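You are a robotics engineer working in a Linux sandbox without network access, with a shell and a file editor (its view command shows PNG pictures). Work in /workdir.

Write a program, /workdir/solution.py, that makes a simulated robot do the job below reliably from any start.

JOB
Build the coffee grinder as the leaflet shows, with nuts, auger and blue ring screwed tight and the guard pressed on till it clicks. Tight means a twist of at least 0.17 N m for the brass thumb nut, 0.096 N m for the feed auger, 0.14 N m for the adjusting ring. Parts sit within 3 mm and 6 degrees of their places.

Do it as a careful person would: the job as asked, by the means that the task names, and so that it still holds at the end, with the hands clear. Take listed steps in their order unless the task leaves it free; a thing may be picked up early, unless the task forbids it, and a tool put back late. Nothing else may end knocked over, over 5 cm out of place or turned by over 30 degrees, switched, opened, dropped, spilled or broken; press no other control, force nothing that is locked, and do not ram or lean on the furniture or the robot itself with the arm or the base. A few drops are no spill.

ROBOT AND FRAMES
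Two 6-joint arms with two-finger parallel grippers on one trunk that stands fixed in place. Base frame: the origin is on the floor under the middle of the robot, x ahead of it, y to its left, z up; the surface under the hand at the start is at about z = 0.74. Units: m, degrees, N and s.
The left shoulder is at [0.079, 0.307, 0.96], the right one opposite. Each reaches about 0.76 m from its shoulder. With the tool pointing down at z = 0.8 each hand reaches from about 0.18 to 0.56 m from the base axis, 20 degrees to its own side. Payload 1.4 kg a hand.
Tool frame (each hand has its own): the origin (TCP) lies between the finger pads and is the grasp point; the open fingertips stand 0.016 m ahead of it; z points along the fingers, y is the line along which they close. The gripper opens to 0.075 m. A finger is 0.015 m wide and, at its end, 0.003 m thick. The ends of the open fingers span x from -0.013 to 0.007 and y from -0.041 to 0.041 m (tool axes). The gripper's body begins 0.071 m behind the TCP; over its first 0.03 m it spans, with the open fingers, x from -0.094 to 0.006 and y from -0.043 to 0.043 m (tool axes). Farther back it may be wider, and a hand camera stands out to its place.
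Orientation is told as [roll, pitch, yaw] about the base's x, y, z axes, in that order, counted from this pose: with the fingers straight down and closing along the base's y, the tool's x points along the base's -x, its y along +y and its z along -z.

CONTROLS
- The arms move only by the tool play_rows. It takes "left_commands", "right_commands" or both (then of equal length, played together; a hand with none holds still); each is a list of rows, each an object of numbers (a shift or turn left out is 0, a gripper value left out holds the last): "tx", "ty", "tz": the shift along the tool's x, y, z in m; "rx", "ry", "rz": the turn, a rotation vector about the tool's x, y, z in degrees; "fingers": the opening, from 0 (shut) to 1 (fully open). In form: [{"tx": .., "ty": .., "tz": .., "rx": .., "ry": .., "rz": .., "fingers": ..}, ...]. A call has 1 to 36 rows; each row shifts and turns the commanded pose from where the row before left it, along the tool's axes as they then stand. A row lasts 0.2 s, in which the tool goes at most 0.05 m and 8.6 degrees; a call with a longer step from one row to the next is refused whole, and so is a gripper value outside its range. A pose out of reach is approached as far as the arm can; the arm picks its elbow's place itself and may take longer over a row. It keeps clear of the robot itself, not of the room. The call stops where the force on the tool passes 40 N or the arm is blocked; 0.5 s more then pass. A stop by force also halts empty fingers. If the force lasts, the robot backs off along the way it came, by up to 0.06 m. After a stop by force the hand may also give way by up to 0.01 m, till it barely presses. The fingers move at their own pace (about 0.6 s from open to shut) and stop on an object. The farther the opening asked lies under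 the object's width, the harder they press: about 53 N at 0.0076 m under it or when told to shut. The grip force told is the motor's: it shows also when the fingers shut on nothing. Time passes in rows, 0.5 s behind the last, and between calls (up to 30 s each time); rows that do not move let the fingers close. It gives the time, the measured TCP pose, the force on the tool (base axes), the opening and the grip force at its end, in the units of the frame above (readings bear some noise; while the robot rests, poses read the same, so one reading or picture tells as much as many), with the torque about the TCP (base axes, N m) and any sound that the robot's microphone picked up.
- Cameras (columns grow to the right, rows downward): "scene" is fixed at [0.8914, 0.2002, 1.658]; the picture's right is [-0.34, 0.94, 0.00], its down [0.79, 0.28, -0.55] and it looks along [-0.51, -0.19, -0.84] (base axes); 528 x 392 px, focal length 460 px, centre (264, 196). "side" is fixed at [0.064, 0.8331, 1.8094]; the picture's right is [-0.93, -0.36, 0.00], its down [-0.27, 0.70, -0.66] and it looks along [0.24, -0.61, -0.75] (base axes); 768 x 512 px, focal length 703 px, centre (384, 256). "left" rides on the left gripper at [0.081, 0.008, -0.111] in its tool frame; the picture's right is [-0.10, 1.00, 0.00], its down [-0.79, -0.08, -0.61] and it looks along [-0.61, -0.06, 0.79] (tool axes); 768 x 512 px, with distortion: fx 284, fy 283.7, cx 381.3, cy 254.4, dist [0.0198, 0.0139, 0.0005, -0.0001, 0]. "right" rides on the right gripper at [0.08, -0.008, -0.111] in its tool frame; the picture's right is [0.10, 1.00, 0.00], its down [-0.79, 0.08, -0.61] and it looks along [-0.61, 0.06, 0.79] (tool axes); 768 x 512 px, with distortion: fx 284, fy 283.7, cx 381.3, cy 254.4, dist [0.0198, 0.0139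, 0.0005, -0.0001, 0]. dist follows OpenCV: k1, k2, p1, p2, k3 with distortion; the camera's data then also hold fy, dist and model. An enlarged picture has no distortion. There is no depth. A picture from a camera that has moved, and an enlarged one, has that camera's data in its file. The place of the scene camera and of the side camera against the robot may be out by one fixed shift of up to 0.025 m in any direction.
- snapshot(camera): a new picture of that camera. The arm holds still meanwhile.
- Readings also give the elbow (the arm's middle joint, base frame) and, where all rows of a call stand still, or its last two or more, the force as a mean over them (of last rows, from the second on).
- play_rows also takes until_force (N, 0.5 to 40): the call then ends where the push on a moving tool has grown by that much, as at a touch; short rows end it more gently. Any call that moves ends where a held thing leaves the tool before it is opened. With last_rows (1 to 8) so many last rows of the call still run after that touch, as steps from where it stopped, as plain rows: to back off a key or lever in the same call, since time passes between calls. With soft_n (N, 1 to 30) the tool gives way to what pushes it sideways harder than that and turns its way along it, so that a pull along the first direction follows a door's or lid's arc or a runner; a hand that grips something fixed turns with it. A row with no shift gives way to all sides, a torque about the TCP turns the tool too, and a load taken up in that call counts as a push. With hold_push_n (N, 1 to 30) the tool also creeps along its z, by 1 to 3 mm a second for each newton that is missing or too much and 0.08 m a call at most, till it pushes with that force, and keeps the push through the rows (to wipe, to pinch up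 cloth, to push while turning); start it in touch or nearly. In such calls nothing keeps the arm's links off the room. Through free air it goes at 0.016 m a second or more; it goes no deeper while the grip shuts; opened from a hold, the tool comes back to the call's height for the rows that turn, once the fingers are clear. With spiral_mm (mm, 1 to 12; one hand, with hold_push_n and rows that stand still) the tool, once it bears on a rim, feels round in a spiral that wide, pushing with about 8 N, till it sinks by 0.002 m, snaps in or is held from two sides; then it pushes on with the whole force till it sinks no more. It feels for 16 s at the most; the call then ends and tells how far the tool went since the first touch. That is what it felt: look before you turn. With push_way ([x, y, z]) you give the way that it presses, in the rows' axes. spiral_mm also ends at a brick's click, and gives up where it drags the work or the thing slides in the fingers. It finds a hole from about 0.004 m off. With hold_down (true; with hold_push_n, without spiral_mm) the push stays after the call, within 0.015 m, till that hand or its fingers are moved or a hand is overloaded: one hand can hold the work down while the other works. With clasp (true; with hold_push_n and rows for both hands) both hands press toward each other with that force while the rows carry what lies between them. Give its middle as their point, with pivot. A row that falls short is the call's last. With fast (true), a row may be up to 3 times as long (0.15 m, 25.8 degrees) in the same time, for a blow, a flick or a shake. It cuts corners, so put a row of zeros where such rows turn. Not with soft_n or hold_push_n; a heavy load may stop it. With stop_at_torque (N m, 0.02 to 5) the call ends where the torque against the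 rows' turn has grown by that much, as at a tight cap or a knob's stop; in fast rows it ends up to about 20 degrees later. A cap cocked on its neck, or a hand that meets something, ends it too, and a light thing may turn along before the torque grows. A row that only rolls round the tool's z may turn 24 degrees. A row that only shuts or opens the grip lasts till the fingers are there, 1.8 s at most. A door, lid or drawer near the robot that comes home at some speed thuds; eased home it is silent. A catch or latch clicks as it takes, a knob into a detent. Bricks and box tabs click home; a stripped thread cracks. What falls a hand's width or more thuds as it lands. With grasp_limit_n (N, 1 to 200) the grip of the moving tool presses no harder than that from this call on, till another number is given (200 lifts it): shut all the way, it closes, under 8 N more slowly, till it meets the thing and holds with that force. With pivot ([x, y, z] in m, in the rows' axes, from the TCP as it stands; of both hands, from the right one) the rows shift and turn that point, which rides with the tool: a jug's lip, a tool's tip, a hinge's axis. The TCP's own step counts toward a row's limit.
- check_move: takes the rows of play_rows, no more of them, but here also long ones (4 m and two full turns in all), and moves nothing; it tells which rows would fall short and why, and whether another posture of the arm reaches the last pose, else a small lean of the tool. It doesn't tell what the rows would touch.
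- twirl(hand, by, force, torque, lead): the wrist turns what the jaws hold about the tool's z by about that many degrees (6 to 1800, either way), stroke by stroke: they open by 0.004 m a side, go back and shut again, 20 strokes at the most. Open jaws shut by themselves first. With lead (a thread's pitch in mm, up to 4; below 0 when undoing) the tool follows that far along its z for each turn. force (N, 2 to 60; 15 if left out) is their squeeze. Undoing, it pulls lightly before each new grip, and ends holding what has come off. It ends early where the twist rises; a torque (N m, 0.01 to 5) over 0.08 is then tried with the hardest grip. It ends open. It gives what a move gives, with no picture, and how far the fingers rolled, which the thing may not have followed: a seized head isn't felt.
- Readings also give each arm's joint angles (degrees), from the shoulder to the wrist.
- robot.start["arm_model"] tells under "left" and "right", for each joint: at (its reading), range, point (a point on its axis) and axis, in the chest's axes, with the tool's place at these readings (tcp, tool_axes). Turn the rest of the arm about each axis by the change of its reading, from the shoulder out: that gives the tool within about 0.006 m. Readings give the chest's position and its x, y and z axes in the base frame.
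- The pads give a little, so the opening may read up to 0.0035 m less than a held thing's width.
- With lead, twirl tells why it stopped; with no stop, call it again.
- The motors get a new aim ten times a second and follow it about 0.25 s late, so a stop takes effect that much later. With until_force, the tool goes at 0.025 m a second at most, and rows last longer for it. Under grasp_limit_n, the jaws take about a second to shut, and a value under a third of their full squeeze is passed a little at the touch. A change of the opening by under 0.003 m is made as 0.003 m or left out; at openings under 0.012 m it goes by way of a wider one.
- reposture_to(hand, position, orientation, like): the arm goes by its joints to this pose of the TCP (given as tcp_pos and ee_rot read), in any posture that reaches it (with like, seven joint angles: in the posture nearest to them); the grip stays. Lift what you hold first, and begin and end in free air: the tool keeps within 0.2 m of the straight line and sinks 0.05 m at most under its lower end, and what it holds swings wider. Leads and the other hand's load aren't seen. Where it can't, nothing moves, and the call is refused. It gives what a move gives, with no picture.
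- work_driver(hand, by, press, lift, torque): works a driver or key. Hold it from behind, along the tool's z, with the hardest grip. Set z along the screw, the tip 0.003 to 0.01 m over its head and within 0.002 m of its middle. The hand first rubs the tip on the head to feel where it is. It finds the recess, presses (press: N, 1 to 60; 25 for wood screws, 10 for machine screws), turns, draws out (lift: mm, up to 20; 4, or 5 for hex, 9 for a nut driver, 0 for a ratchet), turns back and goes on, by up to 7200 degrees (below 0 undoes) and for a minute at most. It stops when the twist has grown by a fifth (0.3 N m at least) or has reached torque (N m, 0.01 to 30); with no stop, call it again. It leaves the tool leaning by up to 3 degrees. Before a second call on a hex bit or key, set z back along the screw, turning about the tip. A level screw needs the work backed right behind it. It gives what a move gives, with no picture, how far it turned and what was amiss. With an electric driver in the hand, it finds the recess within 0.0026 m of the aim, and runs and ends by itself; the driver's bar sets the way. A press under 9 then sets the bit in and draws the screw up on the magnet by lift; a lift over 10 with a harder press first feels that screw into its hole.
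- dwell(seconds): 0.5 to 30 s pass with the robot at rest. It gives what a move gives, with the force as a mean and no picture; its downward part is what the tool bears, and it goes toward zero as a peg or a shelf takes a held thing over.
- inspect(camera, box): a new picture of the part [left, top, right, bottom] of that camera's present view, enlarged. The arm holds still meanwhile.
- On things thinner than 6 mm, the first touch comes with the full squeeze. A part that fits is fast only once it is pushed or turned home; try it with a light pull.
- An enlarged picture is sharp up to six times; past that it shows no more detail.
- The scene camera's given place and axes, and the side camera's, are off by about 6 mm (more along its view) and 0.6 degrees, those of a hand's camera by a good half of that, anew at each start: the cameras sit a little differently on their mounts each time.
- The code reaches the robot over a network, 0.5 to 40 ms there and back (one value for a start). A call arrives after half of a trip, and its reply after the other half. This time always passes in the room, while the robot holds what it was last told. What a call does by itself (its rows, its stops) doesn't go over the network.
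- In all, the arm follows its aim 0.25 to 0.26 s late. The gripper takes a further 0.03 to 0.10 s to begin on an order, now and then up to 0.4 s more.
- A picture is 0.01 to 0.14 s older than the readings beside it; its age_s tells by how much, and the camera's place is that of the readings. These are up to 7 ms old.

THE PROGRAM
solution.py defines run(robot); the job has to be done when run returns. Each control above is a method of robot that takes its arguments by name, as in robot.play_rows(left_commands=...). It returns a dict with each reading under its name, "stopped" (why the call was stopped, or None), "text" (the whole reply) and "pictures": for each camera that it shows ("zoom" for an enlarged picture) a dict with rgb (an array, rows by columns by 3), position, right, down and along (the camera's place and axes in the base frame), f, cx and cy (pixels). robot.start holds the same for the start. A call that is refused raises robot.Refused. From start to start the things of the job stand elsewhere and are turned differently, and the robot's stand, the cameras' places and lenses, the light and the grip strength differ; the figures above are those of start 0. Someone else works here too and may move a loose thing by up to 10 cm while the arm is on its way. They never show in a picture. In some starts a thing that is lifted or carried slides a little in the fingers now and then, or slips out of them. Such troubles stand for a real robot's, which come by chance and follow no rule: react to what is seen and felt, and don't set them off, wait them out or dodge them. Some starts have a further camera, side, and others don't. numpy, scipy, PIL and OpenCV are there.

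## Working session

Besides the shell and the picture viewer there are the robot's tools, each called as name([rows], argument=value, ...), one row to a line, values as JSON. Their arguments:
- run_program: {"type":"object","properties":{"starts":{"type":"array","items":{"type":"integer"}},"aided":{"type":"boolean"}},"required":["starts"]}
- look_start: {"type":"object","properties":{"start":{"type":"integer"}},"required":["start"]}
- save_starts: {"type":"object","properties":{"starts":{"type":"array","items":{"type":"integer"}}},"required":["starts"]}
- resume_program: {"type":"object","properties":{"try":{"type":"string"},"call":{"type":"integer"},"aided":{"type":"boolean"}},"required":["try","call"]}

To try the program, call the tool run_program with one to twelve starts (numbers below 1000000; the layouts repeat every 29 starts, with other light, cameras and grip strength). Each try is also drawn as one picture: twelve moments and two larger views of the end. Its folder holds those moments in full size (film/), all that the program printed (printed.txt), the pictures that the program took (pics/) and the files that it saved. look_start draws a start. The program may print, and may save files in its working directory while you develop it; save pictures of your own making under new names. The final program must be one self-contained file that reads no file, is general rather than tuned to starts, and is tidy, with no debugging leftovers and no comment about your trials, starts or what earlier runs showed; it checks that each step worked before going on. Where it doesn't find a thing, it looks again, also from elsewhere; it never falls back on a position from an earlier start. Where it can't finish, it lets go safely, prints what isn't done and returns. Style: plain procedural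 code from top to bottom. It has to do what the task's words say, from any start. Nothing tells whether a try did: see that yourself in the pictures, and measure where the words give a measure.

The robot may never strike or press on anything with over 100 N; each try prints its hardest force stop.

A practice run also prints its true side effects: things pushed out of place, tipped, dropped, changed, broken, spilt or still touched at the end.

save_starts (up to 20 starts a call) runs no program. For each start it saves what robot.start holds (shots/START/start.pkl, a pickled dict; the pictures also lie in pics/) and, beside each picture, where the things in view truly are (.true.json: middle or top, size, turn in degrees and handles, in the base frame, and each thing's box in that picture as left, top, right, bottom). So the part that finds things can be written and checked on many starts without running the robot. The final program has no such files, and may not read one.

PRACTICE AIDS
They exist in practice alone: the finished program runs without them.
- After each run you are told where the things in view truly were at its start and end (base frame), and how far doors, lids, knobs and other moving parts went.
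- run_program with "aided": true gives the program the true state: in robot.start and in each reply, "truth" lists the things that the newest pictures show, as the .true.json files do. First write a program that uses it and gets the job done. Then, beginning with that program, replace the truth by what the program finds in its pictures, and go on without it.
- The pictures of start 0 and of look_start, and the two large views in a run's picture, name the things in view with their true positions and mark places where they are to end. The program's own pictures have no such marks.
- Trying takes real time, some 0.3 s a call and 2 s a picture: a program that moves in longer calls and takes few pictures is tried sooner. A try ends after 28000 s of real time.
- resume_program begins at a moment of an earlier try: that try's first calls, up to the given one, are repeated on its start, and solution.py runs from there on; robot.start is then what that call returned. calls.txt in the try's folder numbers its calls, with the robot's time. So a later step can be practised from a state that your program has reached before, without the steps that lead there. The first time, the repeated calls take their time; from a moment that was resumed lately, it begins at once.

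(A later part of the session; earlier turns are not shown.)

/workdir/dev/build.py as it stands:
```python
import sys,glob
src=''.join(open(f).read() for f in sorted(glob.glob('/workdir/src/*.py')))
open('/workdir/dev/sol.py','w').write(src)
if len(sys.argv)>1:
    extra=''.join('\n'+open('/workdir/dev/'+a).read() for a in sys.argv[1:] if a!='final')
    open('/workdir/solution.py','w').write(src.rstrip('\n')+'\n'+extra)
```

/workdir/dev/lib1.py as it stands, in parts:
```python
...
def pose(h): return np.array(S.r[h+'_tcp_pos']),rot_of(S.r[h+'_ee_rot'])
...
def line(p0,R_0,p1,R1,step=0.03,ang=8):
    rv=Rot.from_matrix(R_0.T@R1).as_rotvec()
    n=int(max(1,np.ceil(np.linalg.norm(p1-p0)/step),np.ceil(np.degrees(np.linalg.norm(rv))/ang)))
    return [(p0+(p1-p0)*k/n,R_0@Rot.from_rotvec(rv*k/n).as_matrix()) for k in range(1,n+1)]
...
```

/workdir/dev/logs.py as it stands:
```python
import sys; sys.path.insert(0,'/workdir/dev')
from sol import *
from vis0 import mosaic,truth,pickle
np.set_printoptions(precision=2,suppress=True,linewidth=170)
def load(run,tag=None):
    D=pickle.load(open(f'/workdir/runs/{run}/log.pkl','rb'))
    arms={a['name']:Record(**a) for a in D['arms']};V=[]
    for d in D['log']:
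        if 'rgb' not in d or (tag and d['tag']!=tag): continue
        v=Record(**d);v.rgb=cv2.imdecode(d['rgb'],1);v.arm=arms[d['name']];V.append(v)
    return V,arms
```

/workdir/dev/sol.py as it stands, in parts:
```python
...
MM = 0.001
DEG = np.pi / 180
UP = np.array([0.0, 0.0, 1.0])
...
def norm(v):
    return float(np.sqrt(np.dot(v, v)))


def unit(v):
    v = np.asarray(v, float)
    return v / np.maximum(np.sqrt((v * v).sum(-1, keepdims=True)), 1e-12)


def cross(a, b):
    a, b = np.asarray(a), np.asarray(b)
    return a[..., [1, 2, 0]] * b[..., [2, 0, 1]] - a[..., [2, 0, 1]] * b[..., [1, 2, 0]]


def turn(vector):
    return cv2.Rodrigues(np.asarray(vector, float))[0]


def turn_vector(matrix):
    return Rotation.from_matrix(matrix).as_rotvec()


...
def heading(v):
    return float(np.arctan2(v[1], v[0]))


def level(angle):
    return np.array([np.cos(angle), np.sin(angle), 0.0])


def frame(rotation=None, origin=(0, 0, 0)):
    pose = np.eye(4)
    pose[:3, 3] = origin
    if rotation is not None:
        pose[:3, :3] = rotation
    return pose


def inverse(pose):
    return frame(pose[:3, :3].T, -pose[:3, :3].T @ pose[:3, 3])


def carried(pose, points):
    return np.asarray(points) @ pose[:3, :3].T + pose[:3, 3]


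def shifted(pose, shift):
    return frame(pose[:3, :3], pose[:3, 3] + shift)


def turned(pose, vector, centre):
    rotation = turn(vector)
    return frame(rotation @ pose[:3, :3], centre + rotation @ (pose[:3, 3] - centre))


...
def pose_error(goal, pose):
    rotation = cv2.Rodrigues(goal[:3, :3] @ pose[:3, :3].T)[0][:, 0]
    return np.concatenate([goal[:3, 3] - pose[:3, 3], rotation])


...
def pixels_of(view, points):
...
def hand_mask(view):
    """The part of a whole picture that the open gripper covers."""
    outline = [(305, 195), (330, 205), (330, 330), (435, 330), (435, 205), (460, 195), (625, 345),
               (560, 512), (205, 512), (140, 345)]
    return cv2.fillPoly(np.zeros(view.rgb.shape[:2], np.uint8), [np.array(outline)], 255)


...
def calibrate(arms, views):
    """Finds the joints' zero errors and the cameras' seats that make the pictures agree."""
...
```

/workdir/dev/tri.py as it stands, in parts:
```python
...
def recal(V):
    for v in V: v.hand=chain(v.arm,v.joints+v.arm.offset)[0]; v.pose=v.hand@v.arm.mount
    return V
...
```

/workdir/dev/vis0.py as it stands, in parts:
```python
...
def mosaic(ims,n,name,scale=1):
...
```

View /workdir/pics/v1.png

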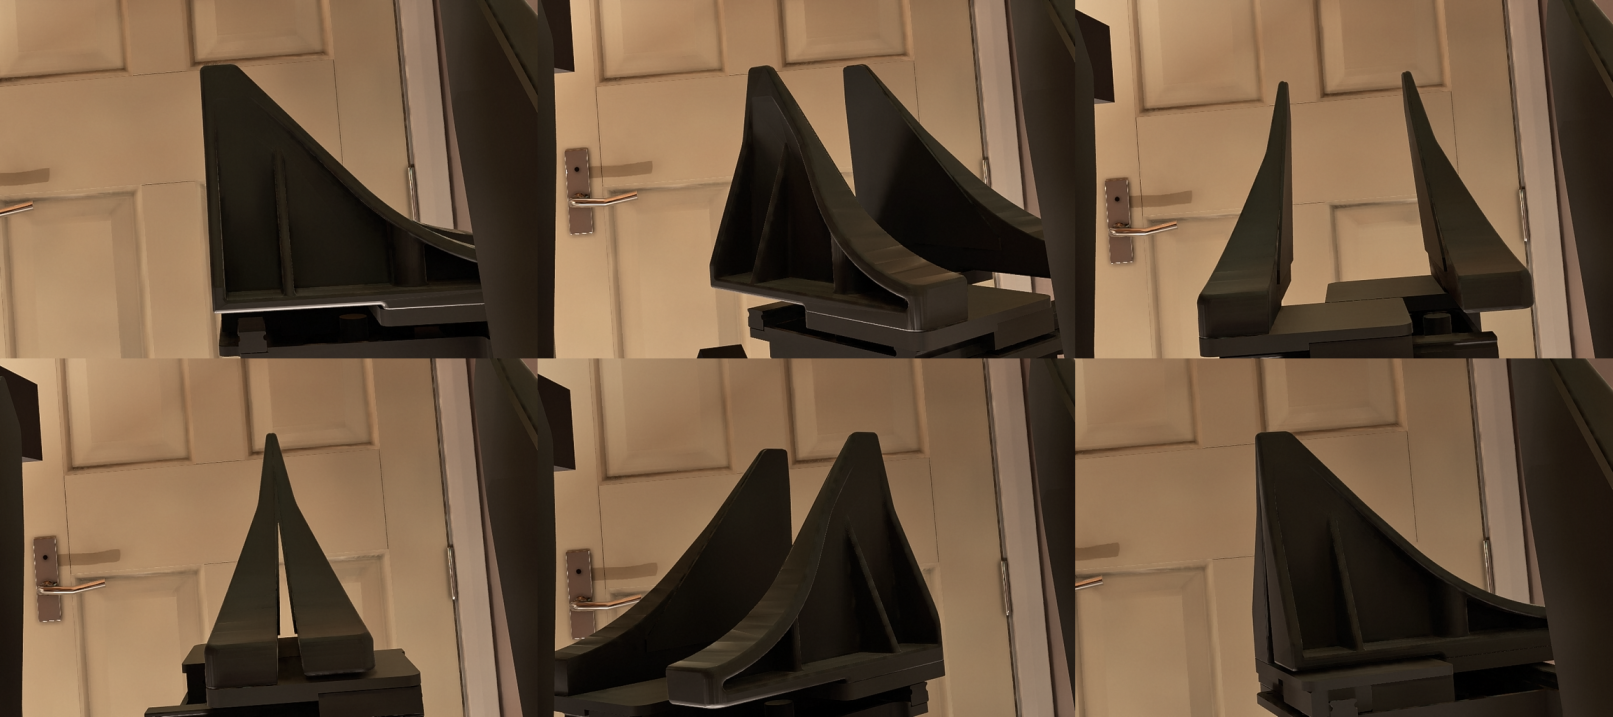

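View /workdir/pics/v.png

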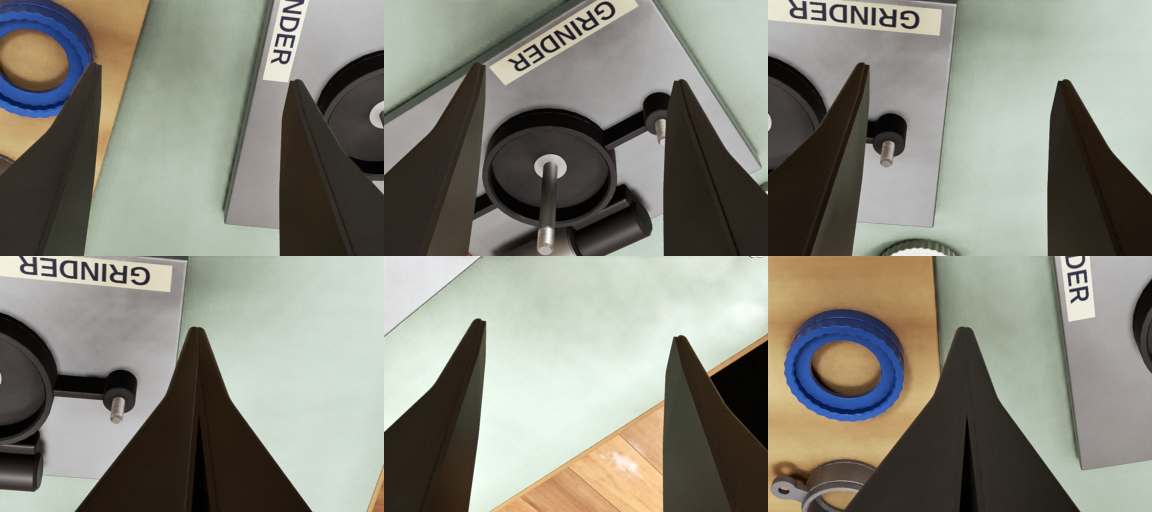

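```bash
cd /workdir && cat > dev/t_f.py <<'E'
from tri import *
V,arms=load('009_start8','hand')
ims=[]
for i,ax,val in ((0,1,None),(5,1,None),(3,0,0.0),(2,0,0.0)):
    v=V[i];C=inverse(v.other)@v.pose
    print(C[:3,3],v.other_open)
    if val is None: val=np.sign(C[1,3])*v.other_open/2
    a,z=np.meshgrid(np.arange(-100,50,0.2)*MM if ax==1 else np.arange(-75,75,0.2)*MM,np.arange(25,-70,-0.2)*MM)
    P=np.dstack([a,a*0+val,z]) if ax==1 else np.dstack([a*0+val,a,z])
    p=pixels_of(v,carried(v.other,P)).astype(np.float32)
    im=cv2.remap(v.rgb,p[...,0],p[...,1],cv2.INTER_LINEAR);im=(255*(im/255.)**0.6).astype(np.uint8)
    for k in range(0,750,50): cv2.line(im,(k+(0 if ax==1 else 25),0),(k+(0 if ax==1 else 25),475),(0,120,255) if k==(500 if ax==1 else 350) else (90,90,90),1)
    for k in range(25,475,50): cv2.line(im,(0,k),(750,k),(0,120,255) if k==125 else (90,90,90),1)
    ims.append(im)
mosaic(ims,2,'v')
E
cd dev && python3 t_f.py
```

```text
[-0.    0.36 -0.01] 0.0449
[ 0.1   0.33 -0.01] 0.0
[-0.35 -0.   -0.02] 0.0
[-0.35  0.   -0.02] 0.0449
```

View /workdir/pics/v.png

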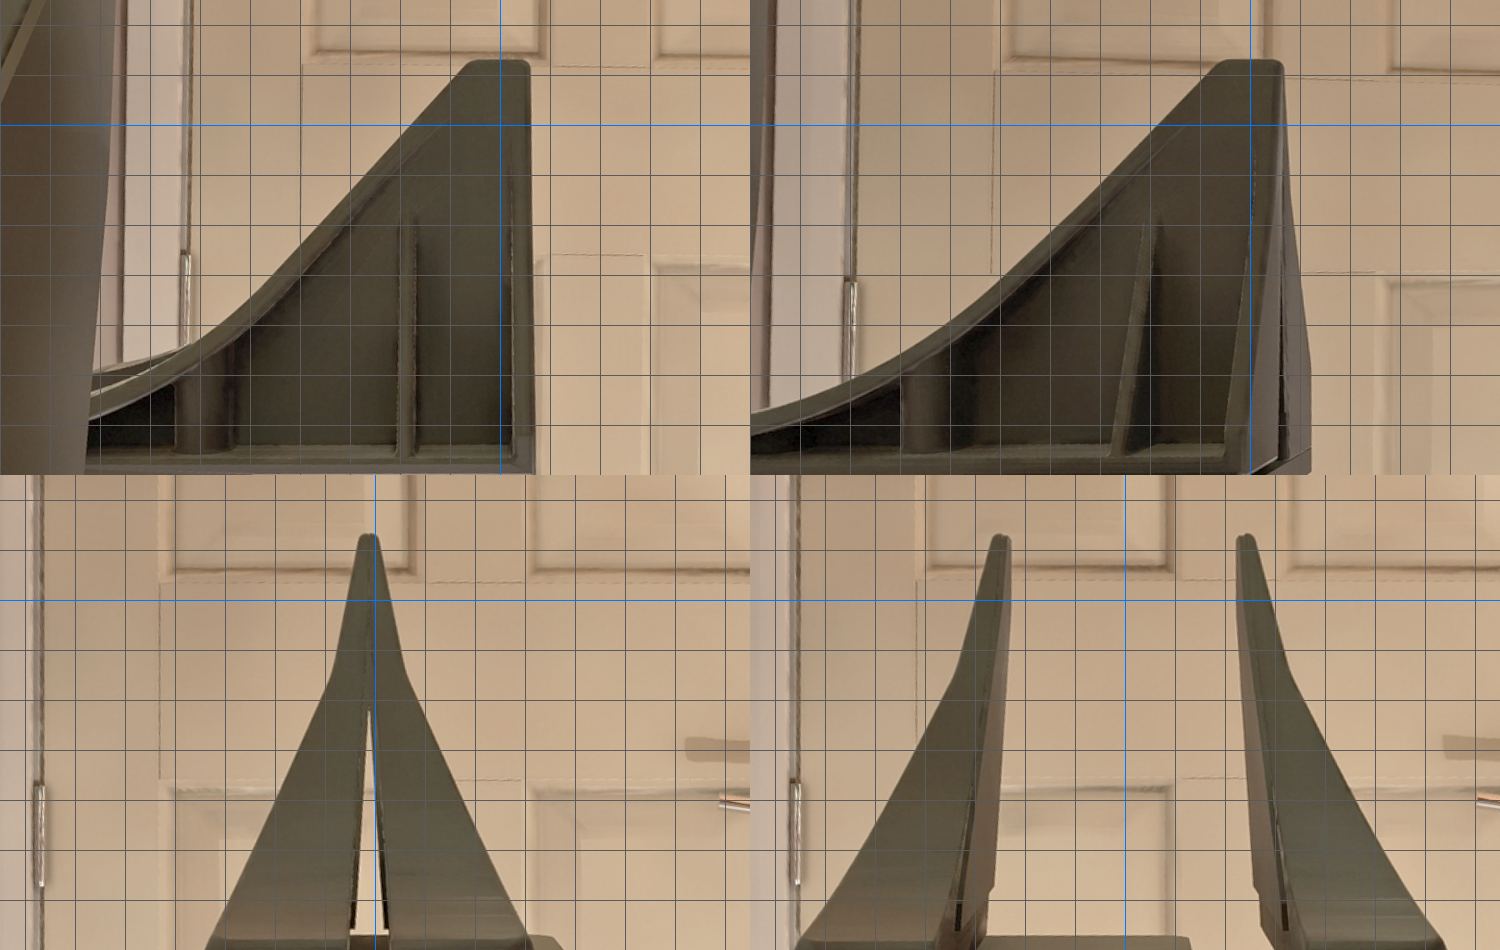

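```bash
cd /workdir
cat > dev/t_o.py <<'E'
from tri import *
import time
def calibrated(run):
    V,arms=load(run,'cal');A=[arms['right'],arms['left']]
    t=time.time();ag,d=calibrate(A,V)
    print(run,ag,round(time.time()-t,1),d[:12]/np.array([DEG]*6+[MM]*3+[DEG]*3))
    for a in A: print('  ',a.offset/DEG,(a.mount-a.told_mount)[:3,3]/MM,turn_vector(a.mount[:3,:3]@a.told_mount[:3,:3].T)/DEG)
    return V,A
ims=[]
for s in (31,35,42,45,50,51):
    V,A=calibrated(f'009_start{s}')
    Y,X=np.meshgrid(np.arange(0.62,-0.52,-0.0015),np.arange(0.78,0.24,-0.0015));P=np.dstack([X,Y,X*0+0.752])
    best=np.full(X.shape,9.);im=np.zeros(X.shape+(3,),np.uint8)
    for v in V[2:]:
        p=pixels_of(v,P).astype(np.float32);ok=cv2.remap(255-hand_mask(v),p[...,0],p[...,1],cv2.INTER_NEAREST)>0
        d=np.linalg.norm(P-v.pose[:3,3],axis=2)/(v.pose[2,3]-0.75);ok&=d<best;best[ok]=d[ok]
        im[ok]=cv2.remap(v.rgb,p[...,0],p[...,1],cv2.INTER_LINEAR)[ok]
    ims.append(im)
mosaic(ims,2,'v')
E
cd dev && python3 t_o.py
```

```text
009_start31 2912 17.8 [0.1  0.23 0.41 0.38 0.07 0.26 0.44 0.64 0.92 0.05 0.05 0.25]
   [-0.    0.54 -1.53 -0.88 -2.88  6.29] [ 2.15 -1.08 -3.07] [-0.08 -0.22  0.03]
   [-2.03  0.6  -1.29  1.33 -2.36 -0.51] [ 6.46  3.84 -7.85] [-0.31 -0.23 -0.03]
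009_start35 3233 13.2 [0.11 0.22 0.41 0.34 0.06 0.26 0.47 0.66 0.97 0.05 0.05 0.25]
   [-3.92  1.24 -0.41  3.22 -3.08 -0.66] [ 1.79 -3.56 -2.65] [-0.04 -0.62  0.03]
   [ 2.38  0.62 -1.06 -2.85  0.11 -0.69] [ 0.12 -0.46 -9.8 ] [0.19 0.36 0.01]
009_start42 2632 14.3 [0.1  0.22 0.39 0.33 0.07 0.26 0.47 0.65 0.97 0.06 0.06 0.25]
   [-0.63  1.65 -0.61  2.57 -0.02  0.83] [ 4.72  1.83 -3.06] [ 0.31  0.11 -0.01]
   [ 0.45  1.04 -0.62  1.02 -0.24 -1.06] [ 9.41  1.46 -2.6 ] [ 0.1  -0.23 -0.  ]
009_start45 3750 6.6 [0.1  0.2  0.4  0.38 0.07 0.26 0.4  0.59 0.97 0.05 0.05 0.25]
   [ 1.05  0.52 -0.12 -3.96  1.02  1.81] [-5.72 -1.92 -0.68] [-0.23  0.08  0.03]
   [-0.84  0.84 -0.92 -1.31 -0.21  2.52] [ 8.24 -0.02 -6.58] [ 0.22 -0.06 -0.  ]
009_start50 2801 5.3 [0.1  0.21 0.47 0.43 0.07 0.26 0.47 0.66 1.11 0.05 0.05 0.25]
   [ 0.5   1.53 -1.18  1.22  1.04 -0.22] [ 4.5  -1.79 -6.54] [0.26 0.22 0.01]
   [ 0.45  1.06 -0.92  1.49  2.1   0.43] [ 3.84  2.94 -8.38] [ 0.33 -0.35 -0.02]
009_start51 2578 11.3 [0.1  0.22 0.45 0.46 0.06 0.26 0.47 0.62 1.22 0.05 0.05 0.25]
   [ 0.09  1.35 -0.63  0.79  0.11 -4.25] [ 0.57 -0.99 -5.96] [-0.01  0.24 -0.01]
   [-0.75  0.96 -0.81  1.76 -1.71  0.82] [ 0.04  1.02 -2.34] [ 0.18 -0.22 -0.01]
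```

View /workdir/pics/v.png

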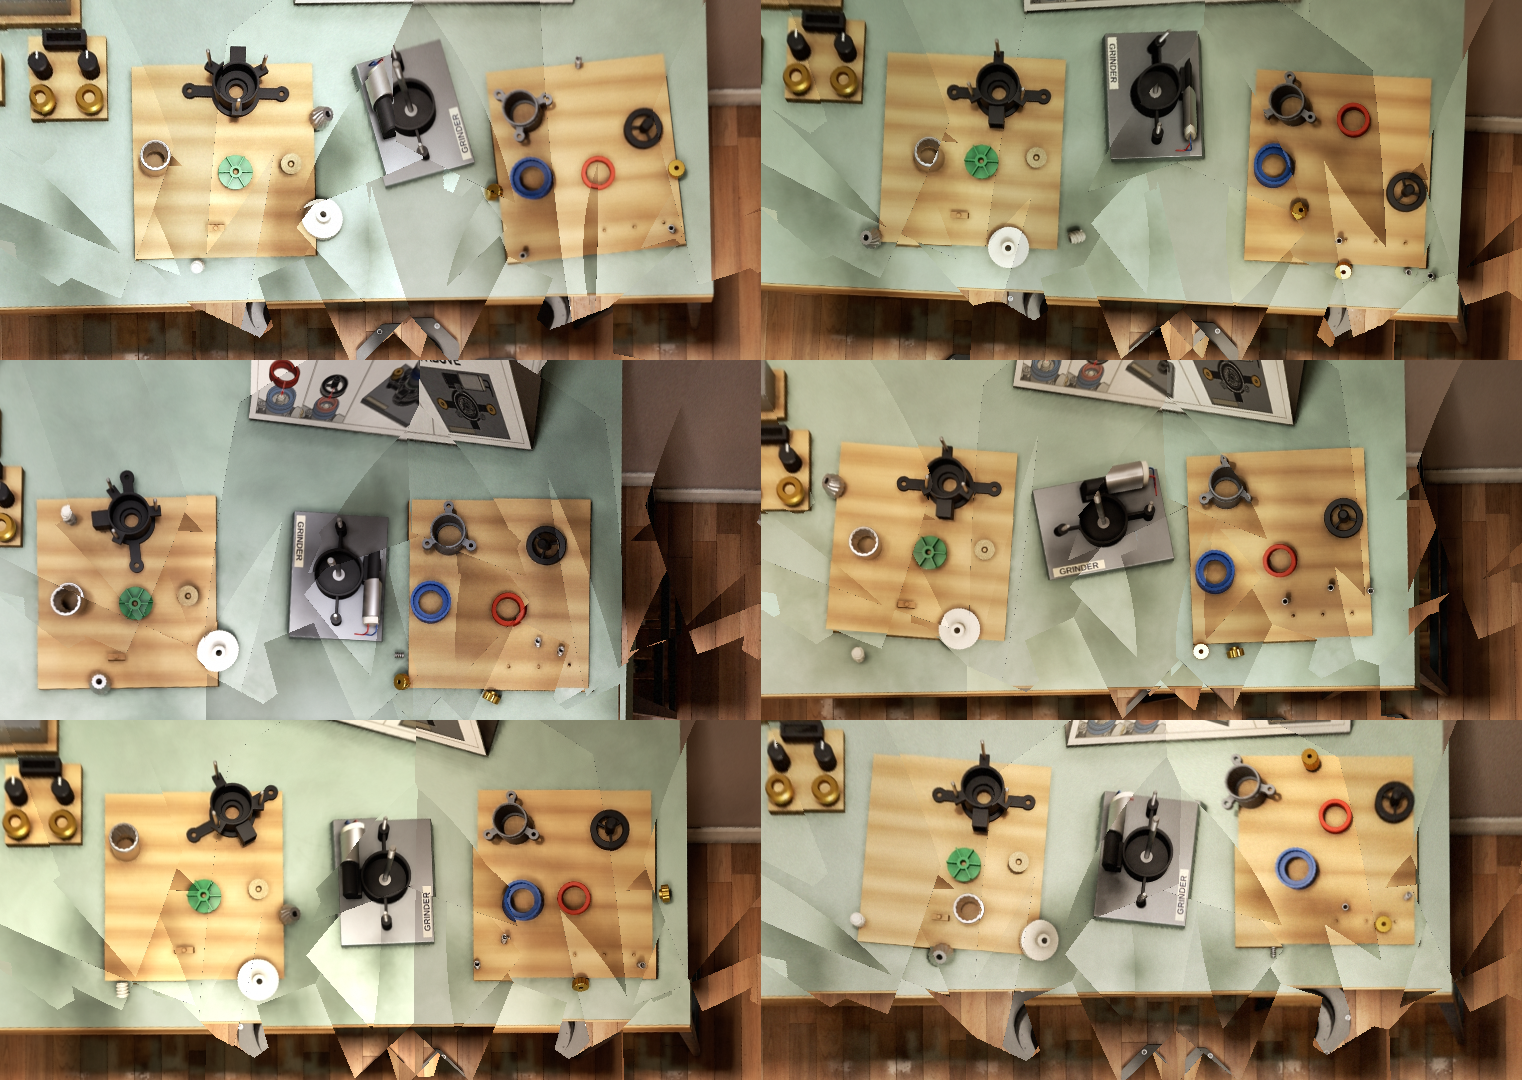

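```bash
cd /workdir && cat > dev/t_v2.py <<'E'
from tri import *
ims=[]
for run,tag,idx in eval(sys.argv[1]):
    V,arms=load(run,tag)
    for i in idx: ims.append((255*(V[i].rgb/255.)**float(sys.argv[4])).astype(np.uint8))
mosaic(ims,int(sys.argv[2]),'v',float(sys.argv[3]))
E
cd dev; python3 t_v2.py "[('008_start23','drive gear',range(6)),('008_start23','grinding chamber',range(12))]" 3 0.66 0.65
```

```text
(no output)
```

View /workdir/pics/v.png

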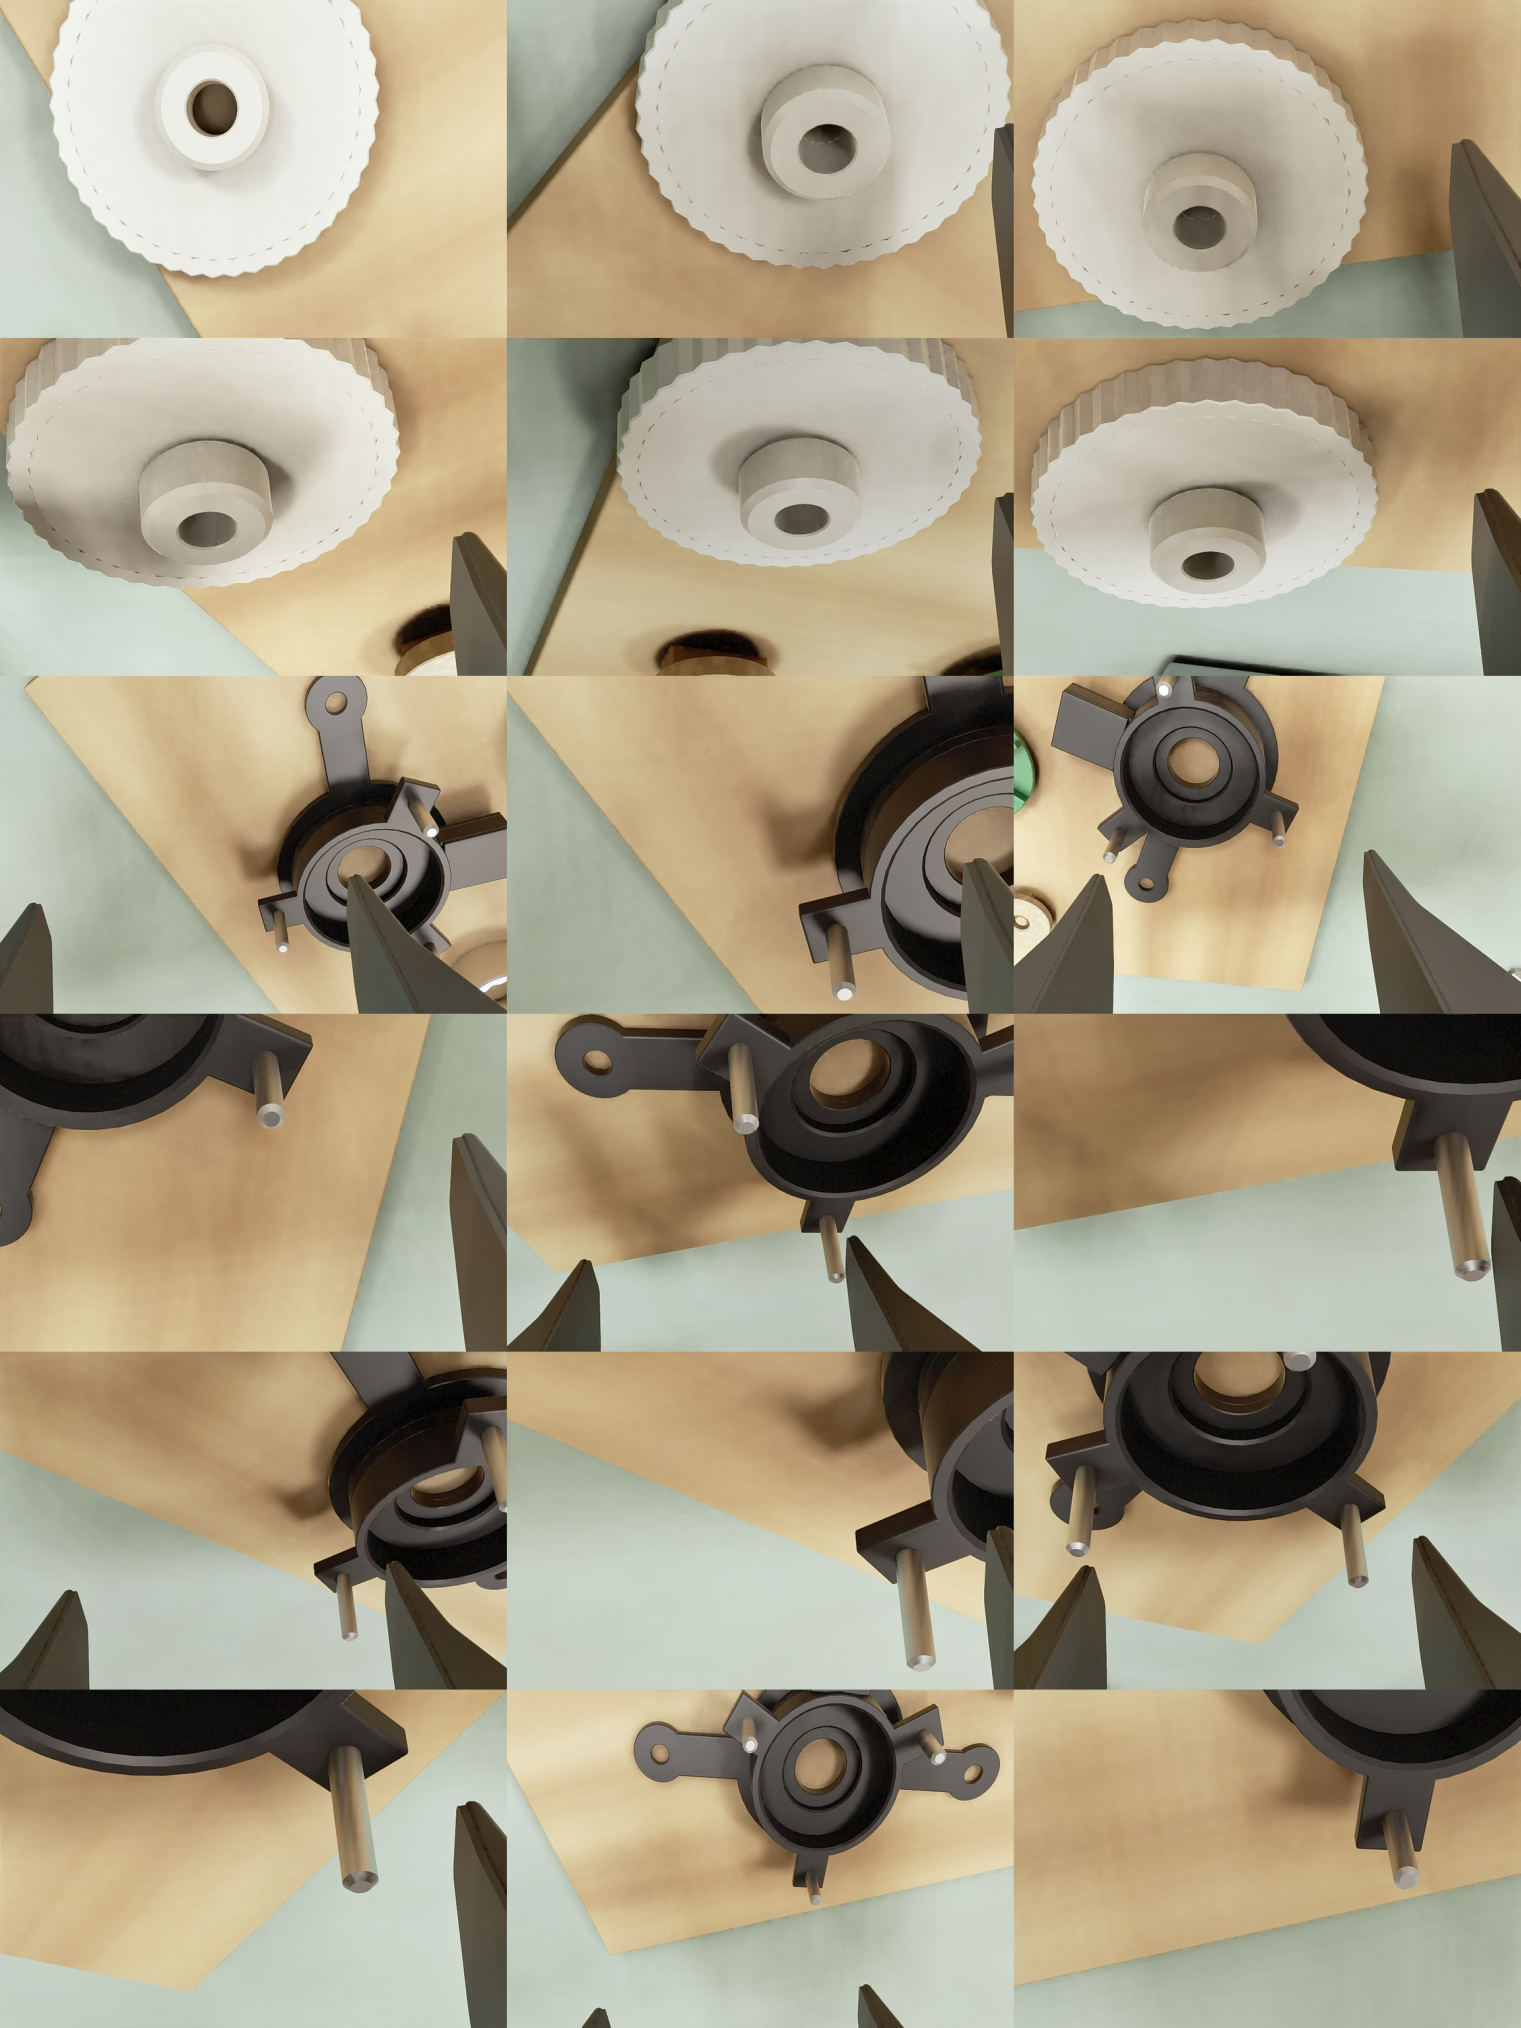

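```bash
cd /workdir && cat > src/32_solid.py <<'E'


# ---------------------------------------------------------------- solids and their edges (sizes in mm)

def tube(radius, bore, low, high, top=None, at=(0, 0, 0), spin=0, lying=False, edges="tbis"):
    """edges names those worth looking for: top, bottom, inner top, under side of the bore, sides."""
    axes = turn(UP * spin * DEG) @ turn([0, 90 * DEG * lying, 0])
    return Record(pose=frame(axes, turn(UP * spin * DEG) @ at * MM), round=True, radius=radius * MM,
                  top=(top or radius) * MM, bore=bore * MM, low=low * MM, high=high * MM, edges=edges)


def block(x, y, z, spin=0, edges="tbs"):
    box = np.array([x, y, z], float) * MM
    return Record(pose=frame(turn(UP * spin * DEG)) @ frame(None, box.mean(1)), round=False,
                  half=(box[:, 1] - box[:, 0]) / 2, edges=edges)


def placed(solids, pose):
    return [Record(**{**vars(solid), "pose": pose @ solid.pose}) for solid in solids]


def clearance(solids, points):
    """About how far the points lie outside the solids."""
    gap = np.full(np.shape(points)[:-1], np.inf)
    for solid in solids:
        x, y, z = np.moveaxis((points - solid.pose[:3, 3]) @ solid.pose[:3, :3], -1, 0)
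        if solid.round:
            out = np.hypot(x, y)
            share = np.clip((z - solid.low) / (solid.high - solid.low), 0, 1)
            own = np.maximum(out - solid.radius - share * (solid.top - solid.radius),
                             np.maximum(solid.low - z, z - solid.high))
            if solid.bore:
                own = np.maximum(own, solid.bore - out)
        else:
            own = np.maximum(np.maximum(np.abs(x) - solid.half[0], np.abs(y) - solid.half[1]),
                             np.abs(z) - solid.half[2])
        gap = np.minimum(gap, own)
    return gap


def stretch(a, b, spacing):
    a, b = np.array(a, float), np.array(b, float)
    count = max(1, round(norm(b - a) / spacing))
    return np.stack([a + (np.arange(count)[:, None] + 0.5) / count * (b - a), np.tile(unit(b - a), (count, 1))], 1)


def circle(radius, height, spacing):
    angles = np.linspace(0, 2 * np.pi, max(8, round(2 * np.pi * radius / spacing)), endpoint=False)
    cos, sin, zero = np.cos(angles), np.sin(angles), 0 * angles
    return np.array([[radius * cos, radius * sin, zero + height], [-sin, cos, zero]]).transpose(2, 0, 1)


def solid_edges(solid, eye, spacing):
    found = []
    if solid.round:
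        for key, radius, height in (("t", solid.top, solid.high), ("b", solid.radius, solid.low),
                                    ("i", solid.bore, solid.high), ("u", solid.bore, solid.low)):
            if key in solid.edges and radius:
                found.append(circle(radius, height, spacing))
        seen = solid.radius + (solid.top - solid.radius) * (eye[2] - solid.low) / (solid.high - solid.low)
        if "s" in solid.edges and abs(seen) < np.hypot(eye[0], eye[1]):
            for side in (-1, 1):
                way = level(heading(eye) + side * np.arccos(seen / np.hypot(eye[0], eye[1])))
                found.append(stretch(way * solid.radius + UP * solid.low, way * solid.top + UP * solid.high, spacing))
    else:
        corners = np.array([[1, 1, 1], [-1, 1, 1], [-1, -1, 1], [1, -1, 1]]) * solid.half
        for a, b in zip(corners, np.roll(corners, 1, 0)):
            under = [1, 1, -1]
            for key, ends in (("t", (a, b)), ("b", (a * under, b * under)), ("s", (a, a * under))):
                if key in solid.edges:
                    found.append(stretch(*ends, spacing))
    return np.concatenate(found + [np.zeros((0, 2, 3))])


def outline(solids, eye, spacing, cover=()):
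    """Points and directions of the edges that can be seen from eye."""
    found = []
    for solid in solids:
        edges = solid_edges(solid, (eye - solid.pose[:3, 3]) @ solid.pose[:3, :3], spacing) @ solid.pose[:3, :3].T
        edges[:, 0] += solid.pose[:3, 3]
        found.append(edges)
    edges = np.concatenate(found)
    reach = 0.1 if cover else min(0.1, norm(np.ptp(edges[:, 0], axis=0)))
    steps = np.cumsum(np.linspace(0.6, 4.5, 40)) * MM
    rays = edges[:, :1] + unit(eye - edges[:, :1]) * steps[steps < reach, None]
    edges = edges[clearance([*solids, *cover], rays).min(1) > -0.2 * MM]
    return edges[:, 0], edges[:, 1]
E
cat > src/34_fit.py <<'E'


# ---------------------------------------------------------------- fitting solids to pictures

def finger_points(opening, side):
    """Corners of one finger in tool axes."""
    corners = np.array([(6, 0, 16), (6, 2, 16), (-6, 0, 16), (-6, 2, 16), (6.5, 7, -12), (-32, 0, -12),
                        (7, 0, -12), (7, 29, -60), (-85, 3, -55), (-85, 29, -55), (7, 3, -60)]) * MM
    return (corners + [0, opening / 2, 0]) * [1, side, 1]


def patch(view, centre, radius, grain):
    """The part of a picture round centre, at grain metres a pixel, with the slopes of its colours."""
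    local = (centre - view.pose[:3, 3]) @ view.pose[:3, :3]
    if local[2] < 0.45 * norm(local):
        return None
    scale, middle = norm(local) / view.f / grain, pixels_of(view, centre)
    half = view.f * radius * norm(local) / local[2] ** 2 + 10 / scale
    low, high = np.int32(np.maximum(middle - half, 0)), np.int32(np.minimum(middle + half, view.rgb.shape[1::-1]))
    if np.any((high - low) * scale < 16):
        return None
    rgb = cv2.resize(view.rgb[low[1]:high[1], low[0]:high[0]], None, fx=scale, fy=scale,
                     interpolation=cv2.INTER_AREA if scale < 1 else cv2.INTER_CUBIC)
    tone = cv2.GaussianBlur(np.log(rgb + np.float32(25)), (0, 0), 0.8)
    part = Record(pose=view.pose, dist=view.dist, f=view.f * scale, fy=view.fy * scale, tone=tone,
                  cx=(view.cx - low[0] + 0.5) * scale - 0.5, cy=(view.cy - low[1] + 0.5) * scale - 0.5,
                  gx=cv2.Sobel(tone, -1, 1, 0, scale=0.125), gy=cv2.Sobel(tone, -1, 0, 1, scale=0.125),
                  free=np.zeros(rgb.shape[:2], np.uint8))
    part.free[2:-2, 2:-2] = 1
    for points in view.hidden:
        cv2.fillConvexPoly(part.free, cv2.convexHull(np.int32(pixels_of(part, points))), 0)
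    part.free = cv2.erode(part.free, np.ones((5, 5), np.uint8))
    return part


def sample(image, pixels):
    return cv2.remap(image, pixels.astype(np.float32), None, cv2.INTER_LINEAR)


def edge_strength(gx, gy, nx, ny):
    across, along = ((gx * nx + gy * ny) ** 2).sum(-1), ((gy * nx - gx * ny) ** 2).sum(-1)
    return np.maximum(np.sqrt(across) - 0.6 * np.sqrt(along), 0)


def projected_edges(part, points, ways):
    pixels = pixels_of(part, points)
    normals = unit(pixels_of(part, points + ways * 0.1 * MM) - pixels)[:, ::-1] * [1, -1]
    return pixels, normals


def nearest_edges(part, pixels, normals, window):
    """For each pixel: how far along its normal the likeliest edge lies, and how clear that is."""
    steps = np.arange(-np.ceil(2 * window) - 1, np.ceil(2 * window) + 2)
    line = pixels[:, None] + steps[:, None] * normals[:, None]
    nx, ny = normals.T[:, :, None, None].astype(np.float32)
    strength = edge_strength(sample(part.gx, line), sample(part.gy, line), nx, ny)
    before, here, after = strength[:, :-2], strength[:, 1:-1], strength[:, 2:]
    offset = steps[1:-1] + 0.5 * (after - before) / np.maximum(2 * here - before - after, 1e-6)
    clear = (here > before) * (here >= after) * here ** 2 / (here ** 2 + 0.02 ** 2)
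    best = np.arange(len(line)), np.argmax(clear * here ** 0.25 * np.exp(-0.5 * (offset / window) ** 2), 1)
    return np.where(clear[best] > 0, offset[best], 0), clear[best]


def fit_level(solids, pose, parts, grain, spread, cover=(), windows=(3, 2.2, 1.6, 1.2, 1)):
    """Moves the solids onto the edges in the patches. Each patch may be off by a small shift of its own."""
    start, size = pose, 6 + 2 * len(parts)
    lines = [outline(solids, carried(inverse(pose), part.pose[:3, 3]), 4 * grain, cover) for part in parts]
    shifts = np.array([part.shift for part in parts])
    prior = np.concatenate([spread, np.full(size - 6, 0.35 * MM)]) ** -2.0
    for window in windows:
        state = np.concatenate([-pose_error(start, pose), shifts.ravel()])
        normal, pull, scores = np.diag(prior), -prior * state, []
        for k, (part, (points, ways)) in enumerate(zip(parts, lines)):
            levers = points @ pose[:3, :3].T
            points = levers + pose[:3, 3] + part.pose[:3, :2] @ shifts[k]
            pixels, normals = projected_edges(part, points, ways @ pose[:3, :3].T)
            seen = sample(part.free, pixels[None])[0] > 0 if len(pixels) else []
            if not np.any(seen):
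                continue
            offset, clear = nearest_edges(part, pixels[seen], normals[seen], window)
            local = (points[seen] - part.pose[:3, 3]) @ part.pose[:3, :3]
            slope = np.column_stack([normals[seen], -(normals[seen] * local[:, :2]).sum(1) / local[:, 2]])
            slope *= part.f / local[:, 2:]
            way = slope @ part.pose[:3, :3].T
            rows = np.zeros((len(way), size))
            rows[:, :3], rows[:, 3:6], rows[:, 6 + 2 * k:8 + 2 * k] = way, cross(levers[seen], way), slope[:, :2]
            weight = clear / (1 + (offset / window) ** 2) ** 2 / (2 * window) ** 2
            normal += rows.T * weight @ rows
            pull += rows.T @ (weight * offset)
            scores.append(clear * np.exp(-0.5 * offset ** 2))
        step = np.linalg.solve(normal, pull)
        pose, shifts = shifted(turned(pose, step[3:6], pose[:3, 3]), step[:3]), shifts + step[6:].reshape(-1, 2)
    scores = np.concatenate(scores + [np.zeros(4)])
    return Record(pose=pose, score=scores.mean(), count=len(scores), shifts=shifts)


def fit(solids, pose, views, radius, grains, spread=(10 * MM,) * 3 + (20 * DEG,) * 3, cover=()):
    found, shifts = Record(pose=pose, score=0.0, count=0), {}
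    for grain in grains:
        parts = {k: patch(view, found.pose[:3, 3], radius, grain * MM) for k, view in enumerate(views)}
        parts = {k: part for k, part in parts.items() if part}
        for k, part in parts.items():
            part.shift = shifts.get(k, np.zeros(2))
        if parts:
            found = fit_level(solids, found.pose, list(parts.values()), grain * MM, spread, cover)
            shifts = found.shifts = dict(zip(parts, found.shifts))
    return found
E
python3 dev/build.py
cat > dev/meas.py <<'E'
from tri import *
def prep(V):
    recal(V)
    for v in V: v.hidden=[carried(v.hand,finger_points(v.opening,s)[i]) for s in (-1,1) for i in (slice(0,7),slice(4,11))]
    return V
def aligned(V,f):
    out=[]
    for k,v in enumerate(V):
        if k in f.shifts: out.append(Record(**{**vars(v),'pose':shifted(v.pose,-v.pose[:3,:2]@f.shifts[k])}))
    return out
def overlay(v,solids,pose,gamma=0.7,spacing=0.8*MM,cover=(),im=None,col=(255,0,0),r=1):
    if im is None: im=(255*(v.rgb/255.)**gamma).astype(np.uint8)
    p,w=outline(solids,carried(inverse(pose),v.pose[:3,3]),spacing,cover)
    for q in pixels_of(v,carried(pose,p)): cv2.circle(im,tuple(np.int32(np.clip(q,-5000,5000)*16)),16*r,col,-1,cv2.LINE_AA,4)
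    return im
def crop(v,im,centre,radius,size=360):
    p=pixels_of(v,centre);h=v.f*radius/norm(centre-v.pose[:3,3]);s=size/2/h
    return cv2.warpAffine(im,np.array([[s,0,size/2-s*p[0]],[0,s,size/2-s*p[1]]]),(size,size),flags=cv2.INTER_AREA)
def lathe(V,pose,rmax,z0,z1,grain=0.15*MM,res=0.1):
    r,z=np.meshgrid(np.arange(0.5,rmax,res)*MM,np.arange(z1,z0,-res)*MM);acc=[]
    for v in V:
        part=patch(v,pose[:3,3],rmax*MM*1.6+(z1-z0)*MM,grain);a=np.zeros(r.shape)
        if part is None: continue
        for t in np.linspace(0,2*np.pi,60,endpoint=False):
            P=carried(pose,np.dstack([r*np.cos(t),r*np.sin(t),z]));p=pixels_of(part,P);n=unit(pixels_of(part,P+pose[:3,:3]@level(t+np.pi/2)*1e-4)-p)[...,::-1]*[1,-1]
            s=edge_strength(sample(part.gx,p),sample(part.gy,p),n[...,:1].astype(np.float32),n[...,1:].astype(np.float32));a+=s*s/(s*s+0.02**2)
        acc.append(a/60)
    a=np.mean(acc,0)
    from scipy.ndimage import maximum_filter,gaussian_filter
    b=a-gaussian_filter(a,8);pk=(b==maximum_filter(b,9))&(b>0.045)
    L=sorted(zip(b[pk],r[pk]/MM,z[pk]/MM,a[pk]),reverse=True)[:12]
    print('  '.join('r%.1f z%.1f (%.2f)'%(x[1],x[2],x[3]) for x in L))
    im=cv2.applyColorMap(np.uint8(np.clip(a/a.max(),0,1)*255),cv2.COLORMAP_TURBO)[...,::-1].copy()
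    for k in range(5,int(rmax),5): im[:,int((k-0.5)/res)]//=2
    for k in range(int(z0)+1,int(z1)+1):
        if k%5==0: im[min(int((z1-k)/res),len(im)-1)]//=(4 if k==0 else 2)
    return im
def rectify(v,pose,z,ext,res=0.2,gamma=0.6):
    x,y=np.meshgrid(np.arange(ext[0],ext[1],res),np.arange(ext[3],ext[2],-res))
    im=sample(v.rgb,pixels_of(v,carried(pose,np.dstack([x,y,x*0+z])*MM)));im=(255*(im/255.)**gamma).astype(np.uint8)
    for k in range(-200,200,10):
        c=(255,0,0) if k==0 else (0,160,255)
        if ext[0]<k<ext[1]: im[::3,int(round((k-ext[0])/res))]=c
        if ext[2]<k<ext[3]: im[int(round((ext[3]-k)/res)),::3]=c
    return im
def brute(solids,V,c,radius,rot=None,span=24,step=6):
    best=None
    parts=[p for p in (patch(v,c,radius+span*MM*1.5,1*MM) for v in V) if p]
    for p in parts: p.shift=np.zeros(2)
    for dx in range(-span,span+1,step):
        for dy in range(-span,span+1,step):
            f=fit_level(solids,frame(rot,c+np.array([dx,dy,0])*MM),parts,1.5*MM,np.array([10*MM]*3+[2*DEG]*3),windows=(4,3,2,1.5))
            if best is None or f.score>best.score: best=f
    return best
E
cd dev; python3 t_v2.py "[('008_start26',t,[0,1,3,4]) for t in ('felt washer','paddle wheel','cone burr','ring burr','feed auger')]" 4 0.5 0.8
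```

```text
(no output)
```

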